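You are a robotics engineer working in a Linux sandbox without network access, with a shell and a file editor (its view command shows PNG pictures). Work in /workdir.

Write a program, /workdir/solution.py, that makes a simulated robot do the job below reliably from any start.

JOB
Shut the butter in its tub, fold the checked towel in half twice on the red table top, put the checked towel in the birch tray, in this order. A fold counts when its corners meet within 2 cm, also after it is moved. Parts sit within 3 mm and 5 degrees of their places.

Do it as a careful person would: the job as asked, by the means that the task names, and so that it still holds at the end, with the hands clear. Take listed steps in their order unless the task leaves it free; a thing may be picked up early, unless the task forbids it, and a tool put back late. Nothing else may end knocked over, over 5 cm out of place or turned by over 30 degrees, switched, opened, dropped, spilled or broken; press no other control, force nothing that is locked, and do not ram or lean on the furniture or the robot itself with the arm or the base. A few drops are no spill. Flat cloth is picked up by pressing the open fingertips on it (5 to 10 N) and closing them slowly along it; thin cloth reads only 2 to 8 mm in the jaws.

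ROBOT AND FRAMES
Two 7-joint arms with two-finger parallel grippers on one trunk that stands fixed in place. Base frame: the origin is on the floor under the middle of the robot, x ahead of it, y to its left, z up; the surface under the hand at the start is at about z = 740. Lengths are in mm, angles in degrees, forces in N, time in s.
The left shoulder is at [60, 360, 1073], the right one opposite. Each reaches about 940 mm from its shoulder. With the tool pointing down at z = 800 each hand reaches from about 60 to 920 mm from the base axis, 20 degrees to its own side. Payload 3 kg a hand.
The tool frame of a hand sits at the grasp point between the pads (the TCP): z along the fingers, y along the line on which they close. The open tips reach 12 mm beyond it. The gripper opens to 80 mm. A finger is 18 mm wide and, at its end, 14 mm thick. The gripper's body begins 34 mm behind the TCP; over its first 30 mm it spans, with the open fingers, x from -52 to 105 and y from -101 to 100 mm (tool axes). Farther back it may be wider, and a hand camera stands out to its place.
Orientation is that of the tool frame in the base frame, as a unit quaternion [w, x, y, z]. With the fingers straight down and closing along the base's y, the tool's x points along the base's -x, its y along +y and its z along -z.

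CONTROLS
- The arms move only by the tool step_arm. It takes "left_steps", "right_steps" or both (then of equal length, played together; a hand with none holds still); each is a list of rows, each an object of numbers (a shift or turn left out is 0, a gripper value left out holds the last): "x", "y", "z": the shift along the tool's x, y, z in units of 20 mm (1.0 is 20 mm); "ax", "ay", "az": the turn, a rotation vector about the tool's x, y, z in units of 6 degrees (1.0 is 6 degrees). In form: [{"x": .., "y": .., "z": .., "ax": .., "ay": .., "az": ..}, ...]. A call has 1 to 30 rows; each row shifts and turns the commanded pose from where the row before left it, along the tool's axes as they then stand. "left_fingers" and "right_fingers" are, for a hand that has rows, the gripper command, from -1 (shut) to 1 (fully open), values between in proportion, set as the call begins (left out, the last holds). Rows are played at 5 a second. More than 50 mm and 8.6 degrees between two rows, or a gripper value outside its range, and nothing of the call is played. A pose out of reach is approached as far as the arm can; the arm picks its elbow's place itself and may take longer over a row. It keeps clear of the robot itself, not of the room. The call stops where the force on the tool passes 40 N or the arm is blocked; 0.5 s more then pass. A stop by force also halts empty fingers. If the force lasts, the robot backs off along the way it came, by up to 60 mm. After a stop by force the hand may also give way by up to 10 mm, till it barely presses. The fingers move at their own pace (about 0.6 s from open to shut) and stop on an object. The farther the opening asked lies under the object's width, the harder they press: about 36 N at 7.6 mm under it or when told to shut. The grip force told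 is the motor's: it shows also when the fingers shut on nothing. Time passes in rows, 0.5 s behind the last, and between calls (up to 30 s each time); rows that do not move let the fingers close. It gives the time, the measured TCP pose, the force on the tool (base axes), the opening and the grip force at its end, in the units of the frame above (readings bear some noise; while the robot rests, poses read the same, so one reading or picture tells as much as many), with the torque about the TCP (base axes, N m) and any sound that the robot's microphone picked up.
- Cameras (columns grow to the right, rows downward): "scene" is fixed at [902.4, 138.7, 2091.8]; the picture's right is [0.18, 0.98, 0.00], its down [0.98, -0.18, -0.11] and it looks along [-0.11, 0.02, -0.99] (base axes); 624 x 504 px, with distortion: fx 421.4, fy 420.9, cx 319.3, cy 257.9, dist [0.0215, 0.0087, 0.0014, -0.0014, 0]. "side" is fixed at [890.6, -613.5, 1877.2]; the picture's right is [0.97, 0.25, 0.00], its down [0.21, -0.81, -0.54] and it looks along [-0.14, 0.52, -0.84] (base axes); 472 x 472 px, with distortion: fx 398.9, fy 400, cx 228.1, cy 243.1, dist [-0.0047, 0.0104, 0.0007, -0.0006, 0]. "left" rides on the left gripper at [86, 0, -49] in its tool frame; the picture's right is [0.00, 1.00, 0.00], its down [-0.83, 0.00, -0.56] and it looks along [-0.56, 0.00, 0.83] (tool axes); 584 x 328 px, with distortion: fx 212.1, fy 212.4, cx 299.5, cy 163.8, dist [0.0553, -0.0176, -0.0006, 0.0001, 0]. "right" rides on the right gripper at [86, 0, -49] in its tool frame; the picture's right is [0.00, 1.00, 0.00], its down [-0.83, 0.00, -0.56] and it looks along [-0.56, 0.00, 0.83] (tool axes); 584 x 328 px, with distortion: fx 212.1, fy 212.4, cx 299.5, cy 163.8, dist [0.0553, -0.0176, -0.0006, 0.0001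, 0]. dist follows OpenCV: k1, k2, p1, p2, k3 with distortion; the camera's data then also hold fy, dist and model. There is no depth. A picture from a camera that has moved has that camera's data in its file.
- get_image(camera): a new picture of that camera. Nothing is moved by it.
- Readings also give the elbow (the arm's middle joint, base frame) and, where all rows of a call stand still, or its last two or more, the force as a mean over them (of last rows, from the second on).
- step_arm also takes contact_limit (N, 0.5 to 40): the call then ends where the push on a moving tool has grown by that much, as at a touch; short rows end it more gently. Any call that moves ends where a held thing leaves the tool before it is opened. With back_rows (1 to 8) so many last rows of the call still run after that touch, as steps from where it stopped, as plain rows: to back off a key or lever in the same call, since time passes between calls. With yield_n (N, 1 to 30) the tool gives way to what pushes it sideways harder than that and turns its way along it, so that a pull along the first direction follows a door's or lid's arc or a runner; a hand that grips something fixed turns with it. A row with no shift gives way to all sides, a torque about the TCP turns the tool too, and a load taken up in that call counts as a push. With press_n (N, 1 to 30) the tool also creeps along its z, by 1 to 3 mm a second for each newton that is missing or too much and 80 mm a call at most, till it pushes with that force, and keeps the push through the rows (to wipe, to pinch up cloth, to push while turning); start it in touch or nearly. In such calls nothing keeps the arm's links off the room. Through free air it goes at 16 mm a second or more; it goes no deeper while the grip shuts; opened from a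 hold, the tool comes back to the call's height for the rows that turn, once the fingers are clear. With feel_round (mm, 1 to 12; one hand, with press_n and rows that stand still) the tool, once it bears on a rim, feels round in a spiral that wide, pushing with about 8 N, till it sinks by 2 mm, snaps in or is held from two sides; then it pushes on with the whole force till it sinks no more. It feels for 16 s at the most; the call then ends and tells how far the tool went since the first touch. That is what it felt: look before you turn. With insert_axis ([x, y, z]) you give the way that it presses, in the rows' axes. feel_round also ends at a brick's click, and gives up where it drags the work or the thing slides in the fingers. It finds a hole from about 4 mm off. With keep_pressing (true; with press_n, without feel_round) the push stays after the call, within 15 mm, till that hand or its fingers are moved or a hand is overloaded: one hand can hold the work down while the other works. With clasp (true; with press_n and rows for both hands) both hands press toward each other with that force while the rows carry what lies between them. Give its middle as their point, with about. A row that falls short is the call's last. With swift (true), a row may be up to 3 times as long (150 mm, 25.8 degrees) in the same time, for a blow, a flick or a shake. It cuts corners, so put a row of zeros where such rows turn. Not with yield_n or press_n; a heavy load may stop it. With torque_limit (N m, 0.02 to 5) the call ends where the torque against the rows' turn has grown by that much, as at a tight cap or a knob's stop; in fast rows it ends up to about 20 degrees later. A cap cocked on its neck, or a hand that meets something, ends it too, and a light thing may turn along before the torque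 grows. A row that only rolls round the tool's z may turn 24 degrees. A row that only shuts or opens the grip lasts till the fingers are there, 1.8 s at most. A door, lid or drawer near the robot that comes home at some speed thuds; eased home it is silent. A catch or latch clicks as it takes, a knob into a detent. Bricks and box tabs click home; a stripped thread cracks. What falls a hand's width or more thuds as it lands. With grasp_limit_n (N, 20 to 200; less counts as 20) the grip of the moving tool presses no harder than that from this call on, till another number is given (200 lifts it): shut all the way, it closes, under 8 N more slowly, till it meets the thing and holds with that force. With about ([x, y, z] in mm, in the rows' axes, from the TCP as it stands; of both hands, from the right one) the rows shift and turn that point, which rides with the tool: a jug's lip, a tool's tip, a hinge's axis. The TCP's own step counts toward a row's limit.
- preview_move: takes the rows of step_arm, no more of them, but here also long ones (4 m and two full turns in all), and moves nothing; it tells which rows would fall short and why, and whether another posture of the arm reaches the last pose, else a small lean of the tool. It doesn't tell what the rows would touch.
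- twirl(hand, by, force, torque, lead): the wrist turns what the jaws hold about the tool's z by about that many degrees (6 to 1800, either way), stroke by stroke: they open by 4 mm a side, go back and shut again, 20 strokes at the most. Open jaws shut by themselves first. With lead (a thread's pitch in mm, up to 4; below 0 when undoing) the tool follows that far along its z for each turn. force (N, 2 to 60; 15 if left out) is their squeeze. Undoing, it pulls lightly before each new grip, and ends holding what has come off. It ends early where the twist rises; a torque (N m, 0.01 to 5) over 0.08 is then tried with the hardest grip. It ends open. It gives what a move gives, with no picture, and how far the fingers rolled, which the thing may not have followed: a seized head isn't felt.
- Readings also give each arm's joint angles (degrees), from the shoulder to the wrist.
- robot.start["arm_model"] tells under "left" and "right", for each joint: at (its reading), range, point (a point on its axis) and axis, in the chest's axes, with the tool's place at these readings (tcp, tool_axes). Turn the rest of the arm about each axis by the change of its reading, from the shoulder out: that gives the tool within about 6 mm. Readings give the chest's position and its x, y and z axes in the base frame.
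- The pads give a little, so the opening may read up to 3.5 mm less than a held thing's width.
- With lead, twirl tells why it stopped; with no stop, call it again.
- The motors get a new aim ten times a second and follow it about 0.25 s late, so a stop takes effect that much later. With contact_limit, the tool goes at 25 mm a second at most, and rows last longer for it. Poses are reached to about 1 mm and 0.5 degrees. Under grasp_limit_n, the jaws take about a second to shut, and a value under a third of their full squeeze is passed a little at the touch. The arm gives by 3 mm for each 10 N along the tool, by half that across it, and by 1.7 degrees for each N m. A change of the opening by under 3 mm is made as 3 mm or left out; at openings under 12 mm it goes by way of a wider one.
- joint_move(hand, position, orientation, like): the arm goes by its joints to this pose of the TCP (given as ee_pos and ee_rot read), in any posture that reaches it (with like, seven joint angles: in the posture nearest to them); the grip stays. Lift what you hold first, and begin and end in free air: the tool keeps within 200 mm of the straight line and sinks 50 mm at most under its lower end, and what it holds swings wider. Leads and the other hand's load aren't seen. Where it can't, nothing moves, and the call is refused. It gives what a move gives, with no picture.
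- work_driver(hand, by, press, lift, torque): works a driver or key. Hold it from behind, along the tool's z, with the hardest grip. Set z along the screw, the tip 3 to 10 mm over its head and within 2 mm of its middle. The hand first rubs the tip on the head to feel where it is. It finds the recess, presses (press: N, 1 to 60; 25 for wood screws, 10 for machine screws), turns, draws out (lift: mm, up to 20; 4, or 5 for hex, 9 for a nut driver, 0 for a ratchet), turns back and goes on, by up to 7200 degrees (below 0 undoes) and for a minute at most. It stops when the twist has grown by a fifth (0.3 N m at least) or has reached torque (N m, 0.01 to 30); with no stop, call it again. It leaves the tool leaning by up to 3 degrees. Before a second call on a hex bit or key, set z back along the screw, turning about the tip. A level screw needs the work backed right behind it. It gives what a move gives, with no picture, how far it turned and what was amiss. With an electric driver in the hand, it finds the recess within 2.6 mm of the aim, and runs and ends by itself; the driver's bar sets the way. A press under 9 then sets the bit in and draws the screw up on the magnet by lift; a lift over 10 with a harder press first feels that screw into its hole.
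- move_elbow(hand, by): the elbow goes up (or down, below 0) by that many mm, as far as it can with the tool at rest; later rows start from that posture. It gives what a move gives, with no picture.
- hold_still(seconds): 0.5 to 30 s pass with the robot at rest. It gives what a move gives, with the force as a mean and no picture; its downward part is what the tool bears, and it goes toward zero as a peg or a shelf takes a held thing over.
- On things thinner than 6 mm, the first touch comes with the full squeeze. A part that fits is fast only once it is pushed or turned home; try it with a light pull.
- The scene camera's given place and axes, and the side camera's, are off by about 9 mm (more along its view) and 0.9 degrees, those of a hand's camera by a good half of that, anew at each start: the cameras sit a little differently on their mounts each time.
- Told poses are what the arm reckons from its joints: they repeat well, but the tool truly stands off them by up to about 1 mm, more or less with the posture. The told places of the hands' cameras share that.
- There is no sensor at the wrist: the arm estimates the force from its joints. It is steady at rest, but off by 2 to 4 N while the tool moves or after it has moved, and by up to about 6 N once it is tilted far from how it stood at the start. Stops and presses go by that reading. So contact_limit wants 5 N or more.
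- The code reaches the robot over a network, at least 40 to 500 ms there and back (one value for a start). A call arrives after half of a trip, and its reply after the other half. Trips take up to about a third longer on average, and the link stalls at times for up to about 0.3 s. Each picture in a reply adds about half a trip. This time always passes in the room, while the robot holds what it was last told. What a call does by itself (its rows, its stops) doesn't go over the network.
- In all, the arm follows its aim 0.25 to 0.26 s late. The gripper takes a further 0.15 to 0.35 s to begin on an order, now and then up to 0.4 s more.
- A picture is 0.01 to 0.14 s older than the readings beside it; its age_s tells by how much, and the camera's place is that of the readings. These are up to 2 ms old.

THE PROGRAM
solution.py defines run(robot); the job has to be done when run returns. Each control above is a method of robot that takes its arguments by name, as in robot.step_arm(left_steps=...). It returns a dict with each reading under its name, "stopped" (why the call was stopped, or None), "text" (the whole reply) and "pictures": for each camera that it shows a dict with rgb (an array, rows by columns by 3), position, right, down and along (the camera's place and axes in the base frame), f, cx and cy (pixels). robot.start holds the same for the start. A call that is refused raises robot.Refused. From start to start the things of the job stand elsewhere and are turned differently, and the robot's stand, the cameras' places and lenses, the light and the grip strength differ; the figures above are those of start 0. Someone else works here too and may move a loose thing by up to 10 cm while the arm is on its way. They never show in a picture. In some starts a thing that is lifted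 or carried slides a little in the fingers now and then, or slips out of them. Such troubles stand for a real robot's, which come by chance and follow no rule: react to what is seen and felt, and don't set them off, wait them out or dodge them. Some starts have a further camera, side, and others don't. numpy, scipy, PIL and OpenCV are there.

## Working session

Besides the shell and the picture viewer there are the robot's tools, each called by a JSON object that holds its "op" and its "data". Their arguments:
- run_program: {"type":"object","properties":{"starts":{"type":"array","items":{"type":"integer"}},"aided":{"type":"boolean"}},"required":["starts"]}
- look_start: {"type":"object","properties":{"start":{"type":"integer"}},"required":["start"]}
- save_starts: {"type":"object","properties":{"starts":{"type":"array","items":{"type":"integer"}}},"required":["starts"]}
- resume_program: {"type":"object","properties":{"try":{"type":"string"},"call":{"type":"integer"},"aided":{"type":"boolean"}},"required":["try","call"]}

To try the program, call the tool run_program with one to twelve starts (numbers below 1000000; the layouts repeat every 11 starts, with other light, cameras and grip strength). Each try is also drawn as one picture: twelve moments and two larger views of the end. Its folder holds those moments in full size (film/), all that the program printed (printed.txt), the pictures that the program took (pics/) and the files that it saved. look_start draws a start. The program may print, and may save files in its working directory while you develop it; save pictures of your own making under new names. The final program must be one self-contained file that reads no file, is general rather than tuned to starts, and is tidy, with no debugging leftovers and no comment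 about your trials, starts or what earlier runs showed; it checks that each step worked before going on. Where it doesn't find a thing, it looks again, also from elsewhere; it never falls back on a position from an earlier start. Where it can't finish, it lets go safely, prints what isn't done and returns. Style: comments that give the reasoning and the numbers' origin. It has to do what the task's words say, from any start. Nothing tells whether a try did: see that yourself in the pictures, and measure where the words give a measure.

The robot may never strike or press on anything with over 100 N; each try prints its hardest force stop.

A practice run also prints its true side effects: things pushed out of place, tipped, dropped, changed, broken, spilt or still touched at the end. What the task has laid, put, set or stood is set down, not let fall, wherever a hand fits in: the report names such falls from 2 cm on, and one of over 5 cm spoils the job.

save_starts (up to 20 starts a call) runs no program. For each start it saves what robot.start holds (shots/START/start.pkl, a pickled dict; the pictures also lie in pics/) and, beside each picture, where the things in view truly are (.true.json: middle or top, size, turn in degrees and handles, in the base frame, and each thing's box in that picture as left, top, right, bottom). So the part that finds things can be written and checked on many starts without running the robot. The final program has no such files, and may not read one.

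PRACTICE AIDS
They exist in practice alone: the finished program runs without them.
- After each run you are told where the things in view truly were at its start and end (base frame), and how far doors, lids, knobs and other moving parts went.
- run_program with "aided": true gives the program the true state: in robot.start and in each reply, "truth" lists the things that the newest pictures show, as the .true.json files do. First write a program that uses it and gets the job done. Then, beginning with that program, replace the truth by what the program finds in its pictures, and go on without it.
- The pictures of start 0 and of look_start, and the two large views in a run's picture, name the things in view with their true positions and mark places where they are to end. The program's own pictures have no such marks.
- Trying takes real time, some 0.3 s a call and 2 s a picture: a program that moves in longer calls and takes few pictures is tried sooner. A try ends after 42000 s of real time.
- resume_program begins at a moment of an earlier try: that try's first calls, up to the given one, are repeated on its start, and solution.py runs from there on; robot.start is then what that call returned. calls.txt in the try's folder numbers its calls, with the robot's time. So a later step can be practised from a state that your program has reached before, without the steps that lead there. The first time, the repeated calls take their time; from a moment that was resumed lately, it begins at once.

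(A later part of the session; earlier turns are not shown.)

```bash
cd /workdir; ls; ls runs | tail -5; wc -l dev/p[1-4].py dev/dbg.py; cat dev/p1.py
```

```text
dev
dev_023
pics
runs
shots
solution.py
start0
027_start52
027_start53
027_start56
027_start57
027_start58
  559 dev/p1.py
  153 dev/p2.py
  346 dev/p3.py
  440 dev/p4.py
  111 dev/dbg.py
 1609 total
"""Shut the butter in its tub, fold the checked towel twice and lay it in the birch tray.

Lengths are in mm and angles in degrees. Once the table is measured, all places are in its
frame: x runs away from the robot from the near edge, y to the left, z up from the top.
A hand's pose is (place of the fingertips, tool axes).

The towel is never pinched off the top, because a pinch lifts only the upper layers of a
folded one. It is slid till a strip stands over the near edge, and taken there by its faces.
"""
from collections import namedtuple

import cv2
import numpy as np
from scipy.ndimage import uniform_filter1d
from scipy.optimize import least_squares
from scipy.spatial.transform import Rotation

# The robot, from its description.
HANDS = ('left', 'right')
SIDE = {'left': 1, 'right': -1}
TABLE_HEIGHT = 740.0
TIP = 12.0                                  # the fingertips lie this far beyond the TCP
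CAMERA = np.array([86.0, 0.0, -49.0 - TIP])  # a hand's camera, from its fingertips
SHOULDER = np.array([60.0, 360.0, 1073.0])
MOUNT_PLAY = np.array([5, 5, 5, 0.5, 0.5, 0.5])  # how far off a hand camera sits, mm and degrees
WRIST_BACK, WRIST_ASIDE = 219.0, 88.0        # the wrist's middle, from the fingertips
STRETCH = 705.0  # shoulder to wrist; at 719 the elbow is straight, and may lock the wrong way
USUAL_POSTURE = [0, 0, 0, 120, 0, 60, 0]     # elbow up and wrist straight, as the arms begin
DOWN = np.diag([-1.0, 1.0, -1.0])           # fingers down, camera on the robot's side
UP = np.array([0.0, 0.0, 1.0])

# The things, measured in pictures. A round thing is known by the circles that show as edges:
# (radius, height over its foot, half, step). The half is the one turned to the camera, the
# other one, or both; the step says whether the brighter side lies inside or outside, and
# PLAIN that no edge may show there. `face` is (radius, height) of a ring of its own colour.
NEAR, FAR, BOTH = 1, -1, 0
INSIDE, OUTSIDE, PLAIN = 1, -1, 0
Shape = namedtuple('Shape', 'name colour sure face circles')
TUB = Shape('tub', 'wood', 0.3, (44, 60),  # the rim, then two dark hoops
            [(41, 60, BOTH, OUTSIDE), (47, 60, FAR, INSIDE),
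             (47.5, 52, NEAR, INSIDE), (47.5, 44, NEAR, OUTSIDE),
             (47.2, 14, NEAR, INSIDE), (47.0, 6, NEAR, OUTSIDE)])
LID = Shape('lid', 'wood', 0.45, (36, 15),
            [(48, 8, NEAR, INSIDE), (47.7, 15, FAR, INSIDE), (39, 15, BOTH, PLAIN)])
HELD_LID = LID._replace(sure=0.3, face=None, circles=LID.circles[:1])  # the knob hides the far half
BUTTER = Shape('butter', 'butter', 0.2, (13, 36),
               [(21.7, 35.5, FAR, INSIDE), (22.5, 0.5, NEAR, INSIDE)])
BUTTER_WIDTH, BUTTER_HEIGHT = 45.0, 36.0
TUB_HEIGHT, TUB_FLOOR = 60.0, 12.0
LID_DISC, LID_SEAT, KNOB_WIDTH = 15.0, 53.0, 27.0
TRAY_SIZE, TRAY_RIM, TRAY_FLOOR, TRAY_WALL = np.array([305.0, 235.0]), 28.0, 5.0, 6.5

# How the work is done.
CLEAR = 110.0       # fingertips at this height pass over the shut tub and its knob
LOOKOUT = 280.0     # from this height a hand's camera takes in half of the table
MOST_LEAN = 8.0     # fingers that lean more don't fit into the tub beside the butter
LID_OPENING = 52.0  # the fingers clear the knob by 12 mm, and still stand on the lid
OVERHANG = 30.0     # enough towel for a finger's pad; a longer strip would hang straight down
GRIP_X = -8.0       # where the fingertips shut on that strip, clear of the table's edge
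FLAT_LEAN = 75.0    # as nearly level as the fingers get there without the arm meeting the trunk
SLANT = 30.0        # the packet hangs from its corner about this far off its long sides
TRIES = 6

Load = namedtuple('Load', 'name is_held put_back')
Round = namedtuple('Round', 'foot axis score')
Rect = namedtuple('Rect', 'centre angle size')  # size: along the angle, and across it


class Setback(Exception):
    """A step went wrong, and may be tried again after a new look."""


class Failed(Exception):
    """The job can't be finished."""


# ---------------------------------------------------------------------------- geometry

def unit(vector):
    return vector / (np.linalg.norm(vector, axis=-1, keepdims=True) + 1e-12)


def wrap(angle, period=360.0):
    return (angle + period / 2) % period - period / 2


def bearing(vector):
    return float(np.degrees(np.arctan2(vector[1], vector[0])))


def toward(angle):
    return np.array([np.cos(np.radians(angle)), np.sin(np.radians(angle))])


def at(place, z):
    return np.array([place[0], place[1], z], float)


def turn(axis, angle):
    return Rotation.from_euler(axis, angle, degrees=True).as_matrix()


def swing(tilt):
    """The turn by two angles about the level axes x and y."""
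    return Rotation.from_rotvec(np.radians([tilt[0], tilt[1], 0.0])).as_matrix()


def facing(yaw=0.0, lean=0.0, heading=0.0, roll=0.0):
    """Tool axes: fingers down and turned by yaw, then their tips swung out along heading."""
    return turn('z', heading) @ turn('y', -lean) @ turn('x', roll) @ turn('z', yaw - heading) @ DOWN


def slope(axis):
    return float(np.degrees(np.arccos(np.clip(axis[2], -1, 1))))


def tilt_of(axis):
    """The two angles of the swing that takes the vertical to this axis."""
    return unit(np.cross(UP, axis))[:2] * slope(axis)


def apart(one, other):
    """The distance between two places, seen from above."""
    return float(np.linalg.norm(np.subtract(one[:2], other[:2])))


def grid(low, high, step, z):
    x, y = np.meshgrid(np.arange(low[0], high[0], step), np.arange(low[1], high[1], step),
                       indexing='ij')
    return np.stack([x, y, np.full_like(x, z)], -1)


def rect_axes(rect):
    return np.array([toward(rect.angle), toward(rect.angle + 90)])


def corners(rect):
    signs = np.array([[1, 1], [-1, 1], [-1, -1], [1, -1]])
    return rect.centre + (signs * rect.size / 2) @ rect_axes(rect)


def margin(rect, points):
    """How far inside the rectangle each point lies; below 0 outside it."""
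    return (rect.size / 2 - np.abs((points[..., :2] - rect.centre) @ rect_axes(rect).T)).min(-1)


def enclosing(points):
    centre, size, angle = cv2.minAreaRect(points[:, :2].astype(np.float32))
    return Rect(np.array(centre), angle, np.array(size))


def aligned(rect, angle):
    """The same rectangle, told along the side that lies nearest to angle."""
    quarters = round(wrap(angle - rect.angle) / 90)
    return Rect(rect.centre, angle + wrap(rect.angle - angle, 90),
                rect.size[::-1] if quarters % 2 else rect.size)


def grown(mask, pixels):
    """The mask widened by so many pixels, or narrowed if that is below 0."""
    disc = cv2.getStructuringElement(cv2.MORPH_ELLIPSE, (2 * abs(pixels) + 1,) * 2)
    change = cv2.dilate if pixels > 0 else cv2.erode
    return change(mask.astype(np.uint8), disc, borderValue=0) > 0


def best_blob(mask, weight):
    """The connected part of the mask that holds the most weight; empty if none holds any."""
    count, labels = cv2.connectedComponents(mask.astype(np.uint8))
    sums = np.bincount(labels.ravel(), (weight * mask).ravel(), count)
    return (labels == sums.argmax()) & mask & (sums.max() > 0)


# ---------------------------------------------------------------------------- pictures

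class View:
    """A hand camera's picture, with its colours sorted and its place in the table's frame."""

    def __init__(self, picture, frame, mount, hand_pose, opening):
        origin, axes = frame
        camera_axes = np.column_stack([picture[key] for key in ('right', 'down', 'along')])
        self.told = (np.asarray(picture['position']) - origin) @ axes, axes.T @ camera_axes
        self.focal = np.array([picture['f'], picture.get('fy', picture['f'])])
        self.middle = np.array([picture['cx'], picture['cy']])
        self.distortion = picture.get('dist', np.zeros(5))
        self.remount(np.zeros(6) if mount is None else mount)
        self._sort_colours(picture['rgb'].astype(np.float32))
        self.free = np.zeros(picture['rgb'].shape[:2], np.float32)
        self.free[2:-2, 2:-2] = 1
        # Till the camera's mount is known, the fingers may show 10 mm off their told place.
        self._hide_fingers(hand_pose, opening, 12.0 if mount is None else 2.5)

    def remount(self, mount):
        place, axes = self.told
        self.place = place + axes @ mount[:3]
        self.axes = axes @ Rotation.from_rotvec(np.radians(mount[3:])).as_matrix()

    def _sort_colours(self, rgb):
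        # Log ratios (green to red, blue to green) don't change in shadow. They are about
        # (-0.52, -0.10) for the table, (-0.27, -0.44) for wood, (-0.10, -0.52) for butter,
        # (-0.05, -0.08) for the towel's white and (0.13, 0.26) for its blue. The table,
        # which is always in view, serves to take the camera's colour cast out.
        logs = np.log(cv2.GaussianBlur(rgb, (0, 0), 0.7) + 4)
        green, blue = logs[..., 1] - logs[..., 0], logs[..., 2] - logs[..., 1]
        reddish = (np.abs(green + 0.53) < 0.16) & (np.abs(blue + 0.08) < 0.18)
        if reddish.mean() > 0.03:
            green = green - np.median(green[reddish]) - 0.52
            blue = blue - np.median(blue[reddish]) - 0.10

        def over(value, limit, width=0.12):
            return np.clip((value - limit) / width + 0.5, 0, 1)

        yellow = green - blue / 2  # 0.16 for butter, 0 or less for all else
        table = over(-green, 0.34) * over(green, -0.8) * over(blue, -0.27)
        # The first six run from 0 to 1. The last two step by about 1 at a thing's edge.
        self.layers = {
            'table': table,
            'room': 1 - table,
            'cloth': over(green, -0.27) * over(blue, -0.27),
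            'blue': over(blue, 0.1) * over(green, -0.02),
            'wood': over(green, -0.45) * over(-green, 0.12) * over(-blue, 0.27),
            'butter': over(yellow, 0.06) * over(-blue, 0.3),
            'checks': rgb[..., 0],
            'yellow': yellow / 0.25,
            'pale': (logs[..., 1] + 1.5 * green) / 0.7}

    def _hide_fingers(self, hand_pose, opening, play):
        # Each finger is a pad 18 by 14 mm, on a shank that runs back and outward.
        tip, axes = hand_pose
        pad = [(-play, play), (14 + play, play), (-play, -24), (18 + play, -24)]
        shank = [(-play, -12), (14 + play, -4), (8 - play, -60), (62 + play, -46)]
        for side in (1, -1):
            for part in (pad, shank):
                self.hide(np.array([tip + axes @ [x, side * (opening / 2 + y), z]
                                    for y, z in part for x in (-9 - play, 9 + play)]))

    def hide(self, points):
        """Leave out what lies behind the convex body that the points span."""
        outline = cv2.convexHull(np.round(self.pixels(points)).astype(np.int32))
        cv2.fillConvexPoly(self.free, outline, 0)

    def pixels(self, points):
        x, y, depth = np.moveaxis((points - self.place) @ self.axes, -1, 0)
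        depth = np.maximum(depth, 1e-3)
        # The lens model folds back far outside the picture, so rays are cut off just outside.
        x, y = np.clip(x / depth, -1.7, 1.7), np.clip(y / depth, -1.1, 1.1)
        k1, k2, p1, p2, k3 = self.distortion
        r = x * x + y * y
        gain = 1 + r * (k1 + r * (k2 + r * k3))
        return self.middle + self.focal * np.stack(
            [x * gain + 2 * p1 * x * y + p2 * (r + 2 * x * x),
             y * gain + p1 * (r + 2 * y * y) + 2 * p2 * x * y], -1)

    def sample(self, points, *names):
        """Where the points (rows by columns by 3) can be seen, and the named layers there."""
        pixels = self.pixels(points).astype(np.float32)
        free, *values = [cv2.remap(layer, pixels, None, cv2.INTER_LINEAR)
                         for layer in [self.free] + [self.layers[name] for name in names]]
        return [free > 0.99] + values


def merged(views, points, *names):
    """Masks over a grid of points, each point taken from the camera most nearly above it."""
    nearest = np.full(points.shape[:2], np.inf)
    masks = np.zeros((len(names),) + nearest.shape, bool)
    for view in views:
        free, *values = view.sample(points, *names)
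        slant = np.linalg.norm(points[..., :2] - view.place[:2], axis=-1) / view.place[2]
        better = free & (slant < nearest)
        nearest[better] = slant[better]
        masks[:, better] = np.array(values)[:, better] > 0.5
    return masks


# ---------------------------------------------------------------------------- calibration

def calibrate(views, towel):
    """The error of one camera's mount, from views of the open towel at several yaws.

    With the right mount all views put each check in the same place. The checks repeat, so
    the towel's outline is brought to agree first, and the checks only after that.
    """
    low, high = corners(towel).min(0) - 40, corners(towel).max(0) + 40
    mount = _agree_on_outline(views, grid(low, high, 5.0, 1.0))
    for view in views:
        view.remount(mount)
    rays, known = _match_checks(views, grid(low, high, 1.0, 1.0))
    if len(rays) < 30:
        raise Setback('too little of the towel shows to adjust the cameras')

    def misfit(trial):
        for view in views:
            view.remount(trial)
        places = np.array([view.place for view in views])
        lines = np.einsum('kab,nkb->nka', np.array([view.axes for view in views]), rays)
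        across = (np.eye(3) - lines[..., None] * lines[..., None, :]) * known[..., None, None]
        spots = np.linalg.solve(across.sum(1), np.einsum('nkab,kb->na', across, places)[..., None])
        misses = np.einsum('nkab,nkb->nka', across, spots[:, None, :, 0] - places)[known]
        # Rays meet within some 0.4 mm. Flat cloth lies 1.5 mm high; creases drop out as outliers.
        return np.r_[misses.ravel() / 0.4, spots[:, 2, 0] - 1.5, trial / MOUNT_PLAY]

    mount = least_squares(misfit, mount, loss='cauchy', x_scale=MOUNT_PLAY).x
    if np.median(np.abs(misfit(mount))) > 1:
        raise Setback('the views of the towel disagree')
    return mount


def _agree_on_outline(views, points):
    seen = np.array([grown(view.sample(points)[0], -4) for view in views])

    def misfit(trial):
        for view in views:
            view.remount(trial)
        maps = seen * [cv2.GaussianBlur(view.sample(points, 'cloth')[1], (0, 0), 1.5)
                       for view in views]
        mean = maps.sum(0) / np.maximum(seen.sum(0), 1)
        return np.r_[(maps - mean)[seen], 0.3 * trial / MOUNT_PLAY]

    mount = np.zeros(6)
    for _ in range(6):
        slopes = np.column_stack([(misfit(mount + 0.2 * step) - misfit(mount - 0.2 * step)) / 0.4
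                                  for step in np.diag(MOUNT_PLAY)])
        mount = mount - MOUNT_PLAY * np.linalg.lstsq(slopes, misfit(mount), rcond=None)[0]
    return mount


def _match_checks(views, points):
    """Rays (in camera axes) to spots of the pattern that three or more views show."""
    half, reach = 20, 7  # a patch spans one 35 mm check; the search stays within a quarter
    plans = [view.sample(points, 'checks') for view in views]
    window = np.ones((2 * (half + reach) + 1,) * 2, np.uint8)
    seen = [cv2.erode(free.astype(np.uint8), window, borderValue=0) for free, _ in plans]

    def cut(k, i, j, size):
        return plans[k][1][i - size:i + size + 1, j - size:j + size + 1]

    def peak(before, top, after):
        return (before - after) / (2 * (before - 2 * top + after) - 1e-9)

    rays, known = [], []
    for i in range(40, points.shape[0] - 39, half):
        for j in range(40, points.shape[1] - 39, half):
            showing = sorted((k for k in range(len(views)) if seen[k][i, j]),
                             key=lambda k: np.linalg.norm(views[k].place - points[i, j]))
            found = {}
            for k in showing:
                fit = cv2.matchTemplate(cut(k, i, j, half + reach), cut(showing[0], i, j, half),
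                                        cv2.TM_CCOEFF_NORMED)
                a, b = np.unravel_index(fit.argmax(), fit.shape)
                if fit[a, b] > 0.85 and 0 < a < 2 * reach and 0 < b < 2 * reach:
                    shift = [a + peak(*fit[a - 1:a + 2, b]), b + peak(*fit[a, b - 1:b + 2]), reach]
                    found[k] = unit(points[i, j] + shift - reach - views[k].place) @ views[k].axes
            if len(found) >= 3:
                rays.append([found.get(k, UP) for k in range(len(views))])
                known.append([k in found for k in range(len(views))])
    return np.array(rays), np.array(known)


# ---------------------------------------------------------------------------- round things

def rings(tilts, count):
    """For each tilt the thing's axis, and count directions round that axis."""
    turns = Rotation.from_rotvec(np.radians(np.c_[tilts, np.zeros(len(tilts))])).as_matrix()
    angles = np.linspace(0, 2 * np.pi, count, endpoint=False)
    spokes = np.c_[np.cos(angles), np.sin(angles), np.zeros(count)]
    return turns[:, None, :, 2], np.einsum('nab,kb->nka', turns, spokes)


def edge_score(views, shape, poses, blur, count):
    """How well the shape's circles lie on edges: up to 1, for rows of (x, y, z, two tilts)."""
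    axis, spokes = rings(poses[:, 3:], count)
    # Wood is told from its ground by brightness, butter from its wooden board by colour.
    layer = 'pale' if shape.colour == 'wood' else 'yellow'
    total, seen, due, flaws = np.zeros((4, len(poses)))
    for view in views:
        for radius, height, half, step in shape.circles:
            points = poses[:, None, :3] + axis * height + spokes * radius
            sight = view.place - points
            shown = half * (spokes * sight).sum(-1) >= 0
            pixel = np.linalg.norm(sight, axis=-1, keepdims=True) / view.focal[0]
            span = spokes * (5.0 if step == PLAIN else np.maximum(1.3 * pixel, blur))
            free_in, inner = view.sample(points - span, layer)
            free_out, outer = view.sample(points + span, layer)
            free = shown & free_in & free_out
            edge = np.tanh(inner - outer) * free
            if step == PLAIN:
                flaws += np.abs(edge).sum(1)
            else:
                total += step * edge.sum(1)
                seen += free.sum(1)
                due += shown.sum(1)
    # A thing may be half hidden, but a short piece of a curve proves nothing.
    return (total - flaws) / np.maximum(seen, np.maximum(0.55 * due, 0.3 * count * len(views)))


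def match(view, shape, thing):
    return edge_score([view], shape, np.r_[thing.foot, tilt_of(thing.axis)][None], 1.0, 60)[0]


def fit_round(views, shape, foot, free=2, step=2.0):
    """The best pose near the given one; free is 2 (x, y), 3 (and z) or 5 (and the tilts)."""
    pose = np.r_[foot, 0.0, 0.0]
    # Height and place trade off along the line of sight, so height is varied along that line.
    moves = np.diag([1, 1, 1, 1.5, 1.5])
    moves[2, :3] = 1.5 * unit(views[0].place - foot)
    lattice = np.array(np.meshgrid(*[(0, -1, 1)] * free)).reshape(free, -1).T @ moves[:free]
    while step > 0.2:
        for _ in range(12):
            scores = edge_score(views, shape, pose + step * lattice, step, 60)
            pose = pose + step * lattice[scores.argmax()]
            if scores.argmax() == 0:
                break
        step /= 2
    return Round(pose[:3], swing(pose[3:])[:, 2], float(scores.max()))


def find_round(views, shape, low, high, heights=(0.0,), free=2):
    """The best match for the shape between two corners on the table, or None."""
    found = []
    for z in heights:
        feet = grid(low, high, 2.0, z)
        if shape.face:
            radius, height = shape.face
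            spokes = rings(np.zeros((1, 2)), 8)[1][0]
            votes = sum(merged(views, feet + spoke * radius + UP * height, shape.colour)[0]
                        .astype(int) for spoke in spokes)
            feet = feet[votes >= 4]
        poses = np.pad(feet.reshape(-1, 3), ((0, 0), (0, 2)))
        if not len(poses):
            continue
        scores = np.concatenate([edge_score(views, shape, part, 2.0, 24)
                                 for part in np.array_split(poses, len(poses) // 8000 + 1)])
        for _ in range(2 if shape.face else 6):
            foot = poses[scores.argmax(), :3]
            found.append(fit_round(views, shape, foot, free))
            scores[np.linalg.norm(poses[:, :3] - foot, axis=1) < 15] = -1
    return max(found, key=lambda thing: thing.score, default=None)


# ---------------------------------------------------------------------------- rectangles

def border(views, rect, height, colour, grounds, reach):
    """Where the colour meets its ground near the rectangle: rows of (x, y, side, trust).

    What hangs over the near edge is left out, as its height isn't known.
    """
    half = 8  # samples; a border needs 8 mm of each colour, as colours blur over 2 to 3 pixels
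    across = np.arange(-reach - 8, reach + 8.1, 0.5)
    found = [np.zeros((0, 4))]
    for side in range(4):
        depth, length = np.roll(rect.size, side)
        normal, tangent = toward(rect.angle + 90 * side), toward(rect.angle + 90 * side + 90)
        along = np.arange(8 - length / 2, max(length / 2 - 8, 1), 4.0)
        lines = rect.centre + along[:, None, None] * tangent + np.outer(depth / 2 + across, normal)
        on_side = []
        for view in views:
            # A camera outside of this side sees the thing's foot against the table, else its top.
            outside = (view.place[:2] - rect.centre) @ normal - depth / 2
            points = np.dstack([lines, np.full(lines.shape[:2], 0.0 if outside > 0 else height)])
            free, inner, *outer = view.sample(points, colour, *grounds)
            inner, outer = (uniform_filter1d(layer * free, 2 * half) for layer in (inner, sum(outer)))
            steps = inner[:, :-2 * half] * outer[:, 2 * half:]
            trust = 1 / np.hypot(1, (height / 2 + 2) * outside / view.place[2])
            on_side += [(*line[step.argmax() + half], side, trust)
                        for line, step in zip(lines, steps)
                        if step.max() > 0.6 and line[step.argmax() + half, 0] > 4]
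        if len(on_side) > len(along) / 5:
            found.append(on_side)
    return np.vstack(found)


def fit_rect(views, guess, size, height, colour, grounds, reach=15):
    """The rectangle through a thing's border, and how far the border strays from it.

    Where only one of two opposite sides shows, the given size places the other.
    """
    rect = guess
    for reach in (reach, max(reach // 2, 12)):
        found = border(views, rect, height, colour, grounds, reach)
        sides = found[:, 2].astype(int)
        if len(set(sides % 2)) < 2:
            return None, np.inf

        def gaps(p):
            normals = toward(p[2] + 90 * sides).T
            return ((found[:, :2] - p[:2]) * normals).sum(1) - p[3:][sides % 2] / 2

        p = least_squares(lambda p: np.r_[gaps(p) * found[:, 3], 0.2 * (p[3:] - size)],
                          np.r_[rect.centre, rect.angle, rect.size], loss='soft_l1').x
        rect = Rect(p[:2], p[2], p[3:])
    return rect, float(np.percentile(np.abs(gaps(p) * found[:, 3]), 95))


def cloth_corners(views, rect, height):
    """A cloth's four corners. Its sides bow by some mm, so only their last 60 mm are gone by."""
    found = border(views, rect, height, 'cloth', ['table', 'wood'], 15)
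    places = corners(rect)
    for k, corner in enumerate(corners(rect)):
        for side in (k, (k + 1) % 4):
            points = found[found[:, 2] == side]
            distance = np.linalg.norm(points[:, :2] - corner, axis=1)
            points, distance = points[distance < 60], distance[distance < 60]
            if len(points) > 5:
                normal = toward(rect.angle + 90 * side)
                gaps = (points[:, :2] - corner) @ normal
                # A line through them, whose slope is held back where they are few.
                line = least_squares(lambda p: np.r_[(p[0] + p[1] * distance - gaps) * points[:, 3],
                                                     15 * p[1]], [0, 0], loss='soft_l1').x
                places[k] += line[0] * normal
    return places


def find_table(views):
    """The red top, roughly, in the base frame; and the barest spot on it within easy reach."""
    points = grid((250, -900), (1400, 900), 5.0, 0.0)
    red = merged(views, points, 'table')[0]
    # It is closed over the joints between its boards. Only patches over 40 mm wide count toward
    # its outline, which drops the small red things that show behind its edges.
    top = best_blob(grown(red, 3), 1) & grown(grown(red, -4), 4)
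    if top.sum() < 2000:  # cells, a twelfth of the top
        return None, None
    room = cv2.distanceTransform(top.astype(np.uint8), cv2.DIST_L2, 5)
    room[(points[..., 0] > 780) | (np.abs(points[..., 1]) > 450)] = 0
    return aligned(enclosing(points[top]), 0), points.reshape(-1, 3)[room.argmax()]


def table_grid(table, step, z):
    points = grid(corners(table).min(0), corners(table).max(0), step, z)
    return points, margin(table, points) > 5


def find_towel(views, table, angle):
    """The rectangle round as much of the towel as lies on the table, or None."""
    points, on_table = table_grid(table, 3.0, 2.0)
    cloth, blue = merged(views, points, 'cloth', 'blue')
    towel = best_blob(grown(grown(cloth & on_table, -2), 2), blue)
    return aligned(enclosing(points[towel]), angle) if towel.sum() > 1000 else None


def find_tray(views, table, known=None):
    """The tray, told along its length, or None.

    Where it is known already one corner of it will do, as its angle tells which side is which.
    """
    step = 5.0
    points, on_table = table_grid(table, step, TRAY_RIM / 2)
    wood, red = merged(views, points, 'wood', 'table') & on_table
    stencil = grid((-225, -225), (226, 226), step, 0)
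    best, guess = 300 if known else 500, None  # cells; the lid and the board score under 300
    for angle in known.angle + np.arange(-24, 25, 4) if known else range(-90, 90, 4):
        inside = margin(Rect(np.zeros(2), angle, TRAY_SIZE), stencil)
        kernel = np.sign(inside) * (np.abs(inside - 5) < 35)
        scores = cv2.filter2D(wood - red.astype(float), -1, kernel, borderType=cv2.BORDER_CONSTANT)
        if scores.max() > best:
            best = scores.max()
            guess = Rect(points.reshape(-1, 3)[scores.argmax(), :2], angle, TRAY_SIZE)
    if guess is None:
        return None
    tray, stray = fit_rect(views, guess, TRAY_SIZE, TRAY_RIM, 'wood', ['table'], 20)
    return tray if stray < 6 and np.abs(tray.size - TRAY_SIZE).max() < 15 else None
```

```bash
cd /workdir; cat dev/p2.py; cat dev/dbg.py
```

```text
# ---------------------------------------------------------------------------- arms

class Arms:
    """The two hands: their poses in the table's frame, their moves and their cameras."""

    def __init__(self, robot):
        self.robot, self.reading = robot, robot.start
        self.frame = UP * TABLE_HEIGHT, np.eye(3)
        self.mounts = dict.fromkeys(HANDS)
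        self.load = self.stuck = None

    def pose(self, hand):
        origin, axes = self.frame
        tool = Rotation.from_quat(np.roll(self.reading[f'{hand}_ee_rot'], -1)).as_matrix()
        return (self.reading[f'{hand}_ee_pos'] + TIP * tool[:, 2] - origin) @ axes, axes.T @ tool

    def tip(self, hand):
        return self.pose(hand)[0]

    def opening(self, hand):
        return self.reading[f'{hand}_grip_width']

    def squeeze(self, hand):
        return self.reading[f'{hand}_gripper_force']

    def shoulder(self, hand):
        origin, axes = self.frame
        return (SHOULDER * [1, SIDE[hand], 1] - origin) @ axes

    def lean_for(self, hand, place, heading=None):
        """The least lean that brings a place within reach, and its heading: outward, if not given."""
        line = place - self.shoulder(hand)
        heading = bearing(line) if heading is None else heading
        for lean in np.arange(0, 70, 0.5):
            fingers = facing(0, lean, heading)[:, 2]
            wrist = line - WRIST_BACK * fingers
            aside = np.linalg.norm(np.cross(wrist, fingers)) - WRIST_ASIDE
            if np.hypot(wrist @ fingers, aside) < STRETCH:
                break
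        return lean, heading

    def reaching(self, hand, place, yaw=0.0):
        """The pose at a place with the fingers as nearly upright as the arm allows."""
        return place, facing(yaw, *self.lean_for(hand, place))

    def look(self, *hands):
        return [View(self.robot.get_image(camera=hand)['pictures'][hand], self.frame,
                     self.mounts[hand], self.pose(hand), self.opening(hand)) for hand in hands]

    def _play(self, rows, opening, **options):
        for hand in rows:
            options[f'{hand}_steps'] = rows[hand]
            if opening is not None:
                options[f'{hand}_fingers'] = float(np.clip(opening / 40 - 1, -1, 1))
        self.reading = self.robot.step_arm(**options)
        return self.reading['stopped']

    def stay(self, hands, rows, opening=None, **options):
        """Let rows pass at rest, while the fingers move or the tools press down."""
        self._play({hand: [{}] * rows for hand in hands}, opening, **options)

    def _paths(self, ways, step, turning):
        """Poses in even steps along the ways, the hands keeping time with each other."""
        def numbers(hand, pose):
            # Yaw is counted from the middle of the wrist's range, so no turn runs into its stop.
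            tilt, middle = tilt_of(-pose[1][:, 2]), -55 * SIDE[hand]
            yaw = bearing(-(swing(tilt).T @ pose[1])[:, 0])
            return np.r_[pose[0], tilt, middle + wrap(yaw - middle)]

        marks = np.array([[numbers(hand, pose) for pose in [self.pose(hand)] + way]
                          for hand, way in ways.items()]).swapaxes(0, 1)
        path = [marks[0]]
        for start, end in zip(marks, marks[1:]):
            change = end - start
            shifts = np.linalg.norm(change[:, :3], axis=1) / step
            turns = (np.linalg.norm(change[:, 3:5], axis=1) + np.abs(change[:, 5])) / turning
            path += list(np.linspace(start, end, int(max(*shifts, *turns)) + 2)[1:])
        path.append(path[-1])  # a row at rest, so that a picture taken next is a still one
        return {hand: [(p[k, :3], swing(p[k, 3:5]) @ facing(p[k, 5])) for p in path]
                for k, hand in enumerate(ways)}

    @staticmethod
    def _row(start, end):
        shift = (end[0] - start[0] - TIP * (end[1] - start[1])[:, 2]) @ start[1] / 20
        twist = np.degrees(Rotation.from_matrix(start[1].T @ end[1]).as_rotvec()) / 6
        return dict(zip(('x', 'y', 'z', 'ax', 'ay', 'az'), map(float, [*shift, *twist])))

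    @staticmethod
    def _gap(one, other):
        """How far two poses differ; a degree counts as 3 mm, what it makes at the wrist."""
        twist = np.degrees(Rotation.from_matrix(one[1].T @ other[1]).magnitude())
        return np.linalg.norm(one[0] - other[0]) + 3 * twist

    def go(self, ways, opening=None, step=40.0, turning=8.0, **options):
        """Move hands together, each through its list of poses. True if a touch ended it.

        A call takes 30 rows, and may end early; the way is then gone on with from there.
        """
        for _ in range(6):
            paths = self._paths(ways, step, turning)
            stop = self._play({hand: list(map(self._row, path[:30], path[1:]))
                               for hand, path in paths.items()}, opening, **options)
            if stop and 'left the tool' in stop:  # a light grip can seem lost when it isn't
                self.check_load()
            elif stop and 'contact_limit' in options:
                return True
            elif stop:
                raise Setback(f'a move was stopped: {stop}')
            gaps = np.array([[self._gap(pose, self.pose(hand)) for pose in path]
                             for hand, path in paths.items()])
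            if not stop and gaps[:, -1].max() < 20 and gaps.shape[1] <= 31:
                return False
            reached = min(gaps.sum(0).argmin(), 30, gaps.shape[1] - 2)
            ways = {hand: path[reached + 1:] for hand, path in paths.items()}
        self.stuck = list(ways)[gaps[:, -1].argmax()]
        raise Setback(f"the {self.stuck} arm can't follow")

    def unwind(self):
        """Bring an arm that couldn't follow back to its usual posture, by its joints."""
        hand, self.stuck = self.stuck, None
        if hand and self.tip(hand)[2] > 60:  # such a move may sink by 50 mm
            self.reading = self.robot.joint_move(
                hand=hand, position=[620, 320 * SIDE[hand], TABLE_HEIGHT + LOOKOUT],
                orientation=[0, 0, 1, 0], like=USUAL_POSTURE)

    def move(self, hand, *poses, **options):
        return self.go({hand: list(poses)}, **options)

    def settle(self, hand, pose, **options):
        """Go to a pose exactly. The first move after a touch ends some mm off, the next doesn't."""
        for _ in range(3):
            self.move(hand, pose, **options)
            miss = np.linalg.norm(self.tip(hand) - pose[0])
            if miss < 1.2:
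                break
        if miss > 4:
            raise Setback(f'the {hand} hand fell {miss:.0f} mm short of its place')

    def lower(self, hand, place, axes):
        """Go on slowly, and stop at a touch. The force reading wanders by up to 4 N."""
        return self.move(hand, (place, axes), contact_limit=6)

    def rise(self, hands, z, **options):
        """Lift the hands straight up, to this height at least."""
        self.go({hand: [(at(self.tip(hand), max(z, self.tip(hand)[2])), self.pose(hand)[1])]
                 for hand in hands}, **options)

    def check_load(self):
        if self.load and not self.load.is_held():
            name, self.load = self.load.name, None
            raise Setback(f'the {name} slipped out of the fingers')


# ======== debug tail
import builtins as _b, pickle as _pk, time as _t, traceback as _tb
np.set_printoptions(precision=1, suppress=True, linewidth=200)
_lf = open('log.txt', 'w')
_S = dict(n=0, pic=0, t=0, truth=[], arms=None)
def _log(*a): _b.print(f"[{_S['n']} {_S['t']:.0f}s]", *a, file=_lf, flush=True)
def print(*a):
    _log('PRINT', *a)
    if not str(a[0]).startswith('Done'): _b.print(*a)
class _Robot:
    def __init__(s, r): s._r = r; s.start = r.start; s.Refused = r.Refused
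    def __getattr__(s, name):
        def f(**kw):
            r = getattr(s._r, name)(**kw); _S['n'] += 1
            if r.get('truth'): _S['truth'] = r['truth']
            _S['t'] = r.get('time_s', _S['t']) or _S['t']
            if name == 'get_image':
                a = _S['arms']; h = kw['camera']
                _pk.dump(dict(picture=r['pictures'][h], frame=a.frame, mount=a.mounts[h], pose=a.pose(h), opening=a.opening(h), truth=r.get('truth')), open(f"v{_S['n']:03d}_{h}.pkl", 'wb'))
            elif r.get('stopped'): _log('STOP', r['stopped'][:50], [(h, r[h + '_ee_pos'], r[h + '_ft_force']) for h in HANDS if h + '_steps' in kw])
            if name == 'step_arm':
                for h in HANDS:
                    j = r[h + '_joint angles']
                    if h + '_steps' in kw and (j[3] < 46 or max(abs(j[0]), abs(j[2]), abs(j[4])) > 158 or abs(j[1]) > 93 or not -200 < j[6] < 110 or j[5] < -27): _log('JOINT', h, j, r[h + '_ee_pos'])
            if _S.get('trace') and name == 'step_arm': _log('  tr', _S['trace'], [(np.array(r[h + '_ee_pos']) - _S['arms'].frame[0], r[h + '_grip_width']) for h in HANDS if h + '_steps' in kw], _tw())
            return r
        return f
def _tr(name, key='centre'):
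    for t in _S['truth']:
        if t['name'] == name and key in t: return t
def _loc(p):
    o, ax = _S['arms'].frame; p = np.array(p, float)
    return (p - o[:p.shape[-1]]) @ ax[:p.shape[-1], :p.shape[-1]]
_N = dict(tub='butter tub', lid='butter tub lid', butter='fluted butter pat')
def _foot(n):
    t = _tr(_N[n])
    return None if t is None else _loc([*t['centre'][:2], t['foot_top_z'][0]])
def _rnd(n, r):
    f = _foot(n)
    if r is None: return f'{n} None true {f}'
    return f"{n} {r.foot} sc {r.score:.2f} tilt {slope(r.axis):.1f} " + ('' if f is None else f"err {r.foot - f} ttilt {_tr(_N[n])['tilt']}")
def _tw():
    t = _tr('checked towel')
    if not t: return ''
    c = _loc(t['own_corners']); D = lambda i, j: int(np.linalg.norm(c[i] - c[j]))
    return f"true {c.round().astype(int).tolist()} d01,32 {D(0,1)} {D(3,2)} d03,12 {D(0,3)} {D(1,2)}"
def _rc(r): return 'None' if r is None else f'{r.centre} {r.angle:.1f} {r.size}'
def _hook(cls, name, text):
    f = getattr(cls, name, None)
    if f is None: return
    def g(s, *a, **k):
        r = f(s, *a, **k)
        try: _log(name, text(s, r, *a))
        except Exception as e: _log(name, 'logerr', repr(e))
        return r
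    setattr(cls, name, g)
_hook(Dairy, 'inspect', lambda s, r, sh, *a: _rnd(sh.name, r))
_hook(Dairy, 'tub_below', lambda s, r, *a: _rnd('tub', r))
_hook(Dairy, 'in_hand', lambda s, r, sh, *a: f"{sh.name} {r} true {None if _foot(sh.name) is None else (_foot(sh.name) - s.arms.tip(s.hand), _tr(_N[sh.name])['tilt'])}")
_hook(Dairy, 'close_on_butter', lambda s, r: f'{s.arms.opening(s.hand)} {s.arms.squeeze(s.hand)}')
_hook(Dairy, 'holds_butter', lambda s, r: f"{r} g {s.arms.squeeze(s.hand)} true {None if _foot('butter') is None else _foot('butter') - s.arms.tip(s.hand)}")
_hook(Dairy, 'press_lid', lambda s, r, *a: f'{r}')
_hook(Laundry, 'find_towel', lambda s, r, *a: f'{_rc(r)} stray {s.stray:.1f} {_tw()}')
_hook(Laundry, 'measure', lambda s, r, *a: f'{_rc(r[0])} {r[1]:.1f}')
_hook(Laundry, 'grip_edge', lambda s, r, w, pb: f'{[s.arms.opening(h) for h in w([])]}')
_hook(Laundry, 'far_side', lambda s, r, *a: f'{r[0]} {r[1]:.1f} {_tw()}')
_hook(Dairy, 'butter_in_tub', lambda s, r: f'{r}')
_hook(Laundry, 'room_in_tray', lambda s, r: f"{r:.1f} towel {_rc(s.towel)} tray {_rc(s.tray)} rel {(s.towel.centre - s.tray.centre) @ rect_axes(s.tray).T} {_tw()}")
def _trace(name):
    f = getattr(Laundry, name)
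    def g(s, *a):
        _S['trace'] = f'{name}{s.layers}'
        try: return f(s, *a)
        finally: _S['trace'] = None
    setattr(Laundry, name, g)
_trace('fold'); _trace('lay_down'); _trace('lift_packet')
_sl = Laundry.slide
def _slide(s, hands, spots, yaws, opening, centre, rotation):
    _log('slide', _rc(s.towel), 'by', centre - s.towel.centre, round(rotation, 1)); _sl(s, hands, spots, yaws, opening, centre, rotation)
Laundry.slide = _slide
_st = Arms.stay
def _stay(s, hands, rows, opening=None, **o):
    _st(s, hands, rows, opening, **o)
    if 'press_n' in o: _log('press', o['press_n'], [(s.tip(h), s.reading[h + '_ft_force'][2]) for h in hands])
Arms.stay = _stay
_go, _pl = Arms.go, Arms._play
def _play(s, *a, **k):
    _S['plays'] = _S.get('plays', 0) + 1; return _pl(s, *a, **k)
def _goo(s, ways, *a, **k):
    _S['plays'] = 0; r = _go(s, ways, *a, **k)
    if _S['plays'] > 1: _log('GO', _S['plays'], [(h, w[-1][0]) for h, w in ways.items()])
    return r
Arms.go, Arms._play = _goo, _play
_ft = find_tray
def find_tray(*a):
    r = _ft(*a); t = _tr('birch tray', 'top')
    _log('tray', _rc(r), '' if not (t and r) else f"err {r.centre - _loc(t['top'][:2])}")
    return r
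_sv = survey
def survey(arms):
    r = _sv(arms); _log('survey', arms.frame[0], round(bearing(arms.frame[1][:, 0]), 2), _rc(r), arms.mounts)
    return r
_ai = Arms.__init__
def _init(s, *a): _ai(s, *a); _S['arms'] = s
Arms.__init__ = _init
_run = run
def run(robot):
    try: _run(_Robot(robot))
    except Exception: _log(_tb.format_exc()); raise
```

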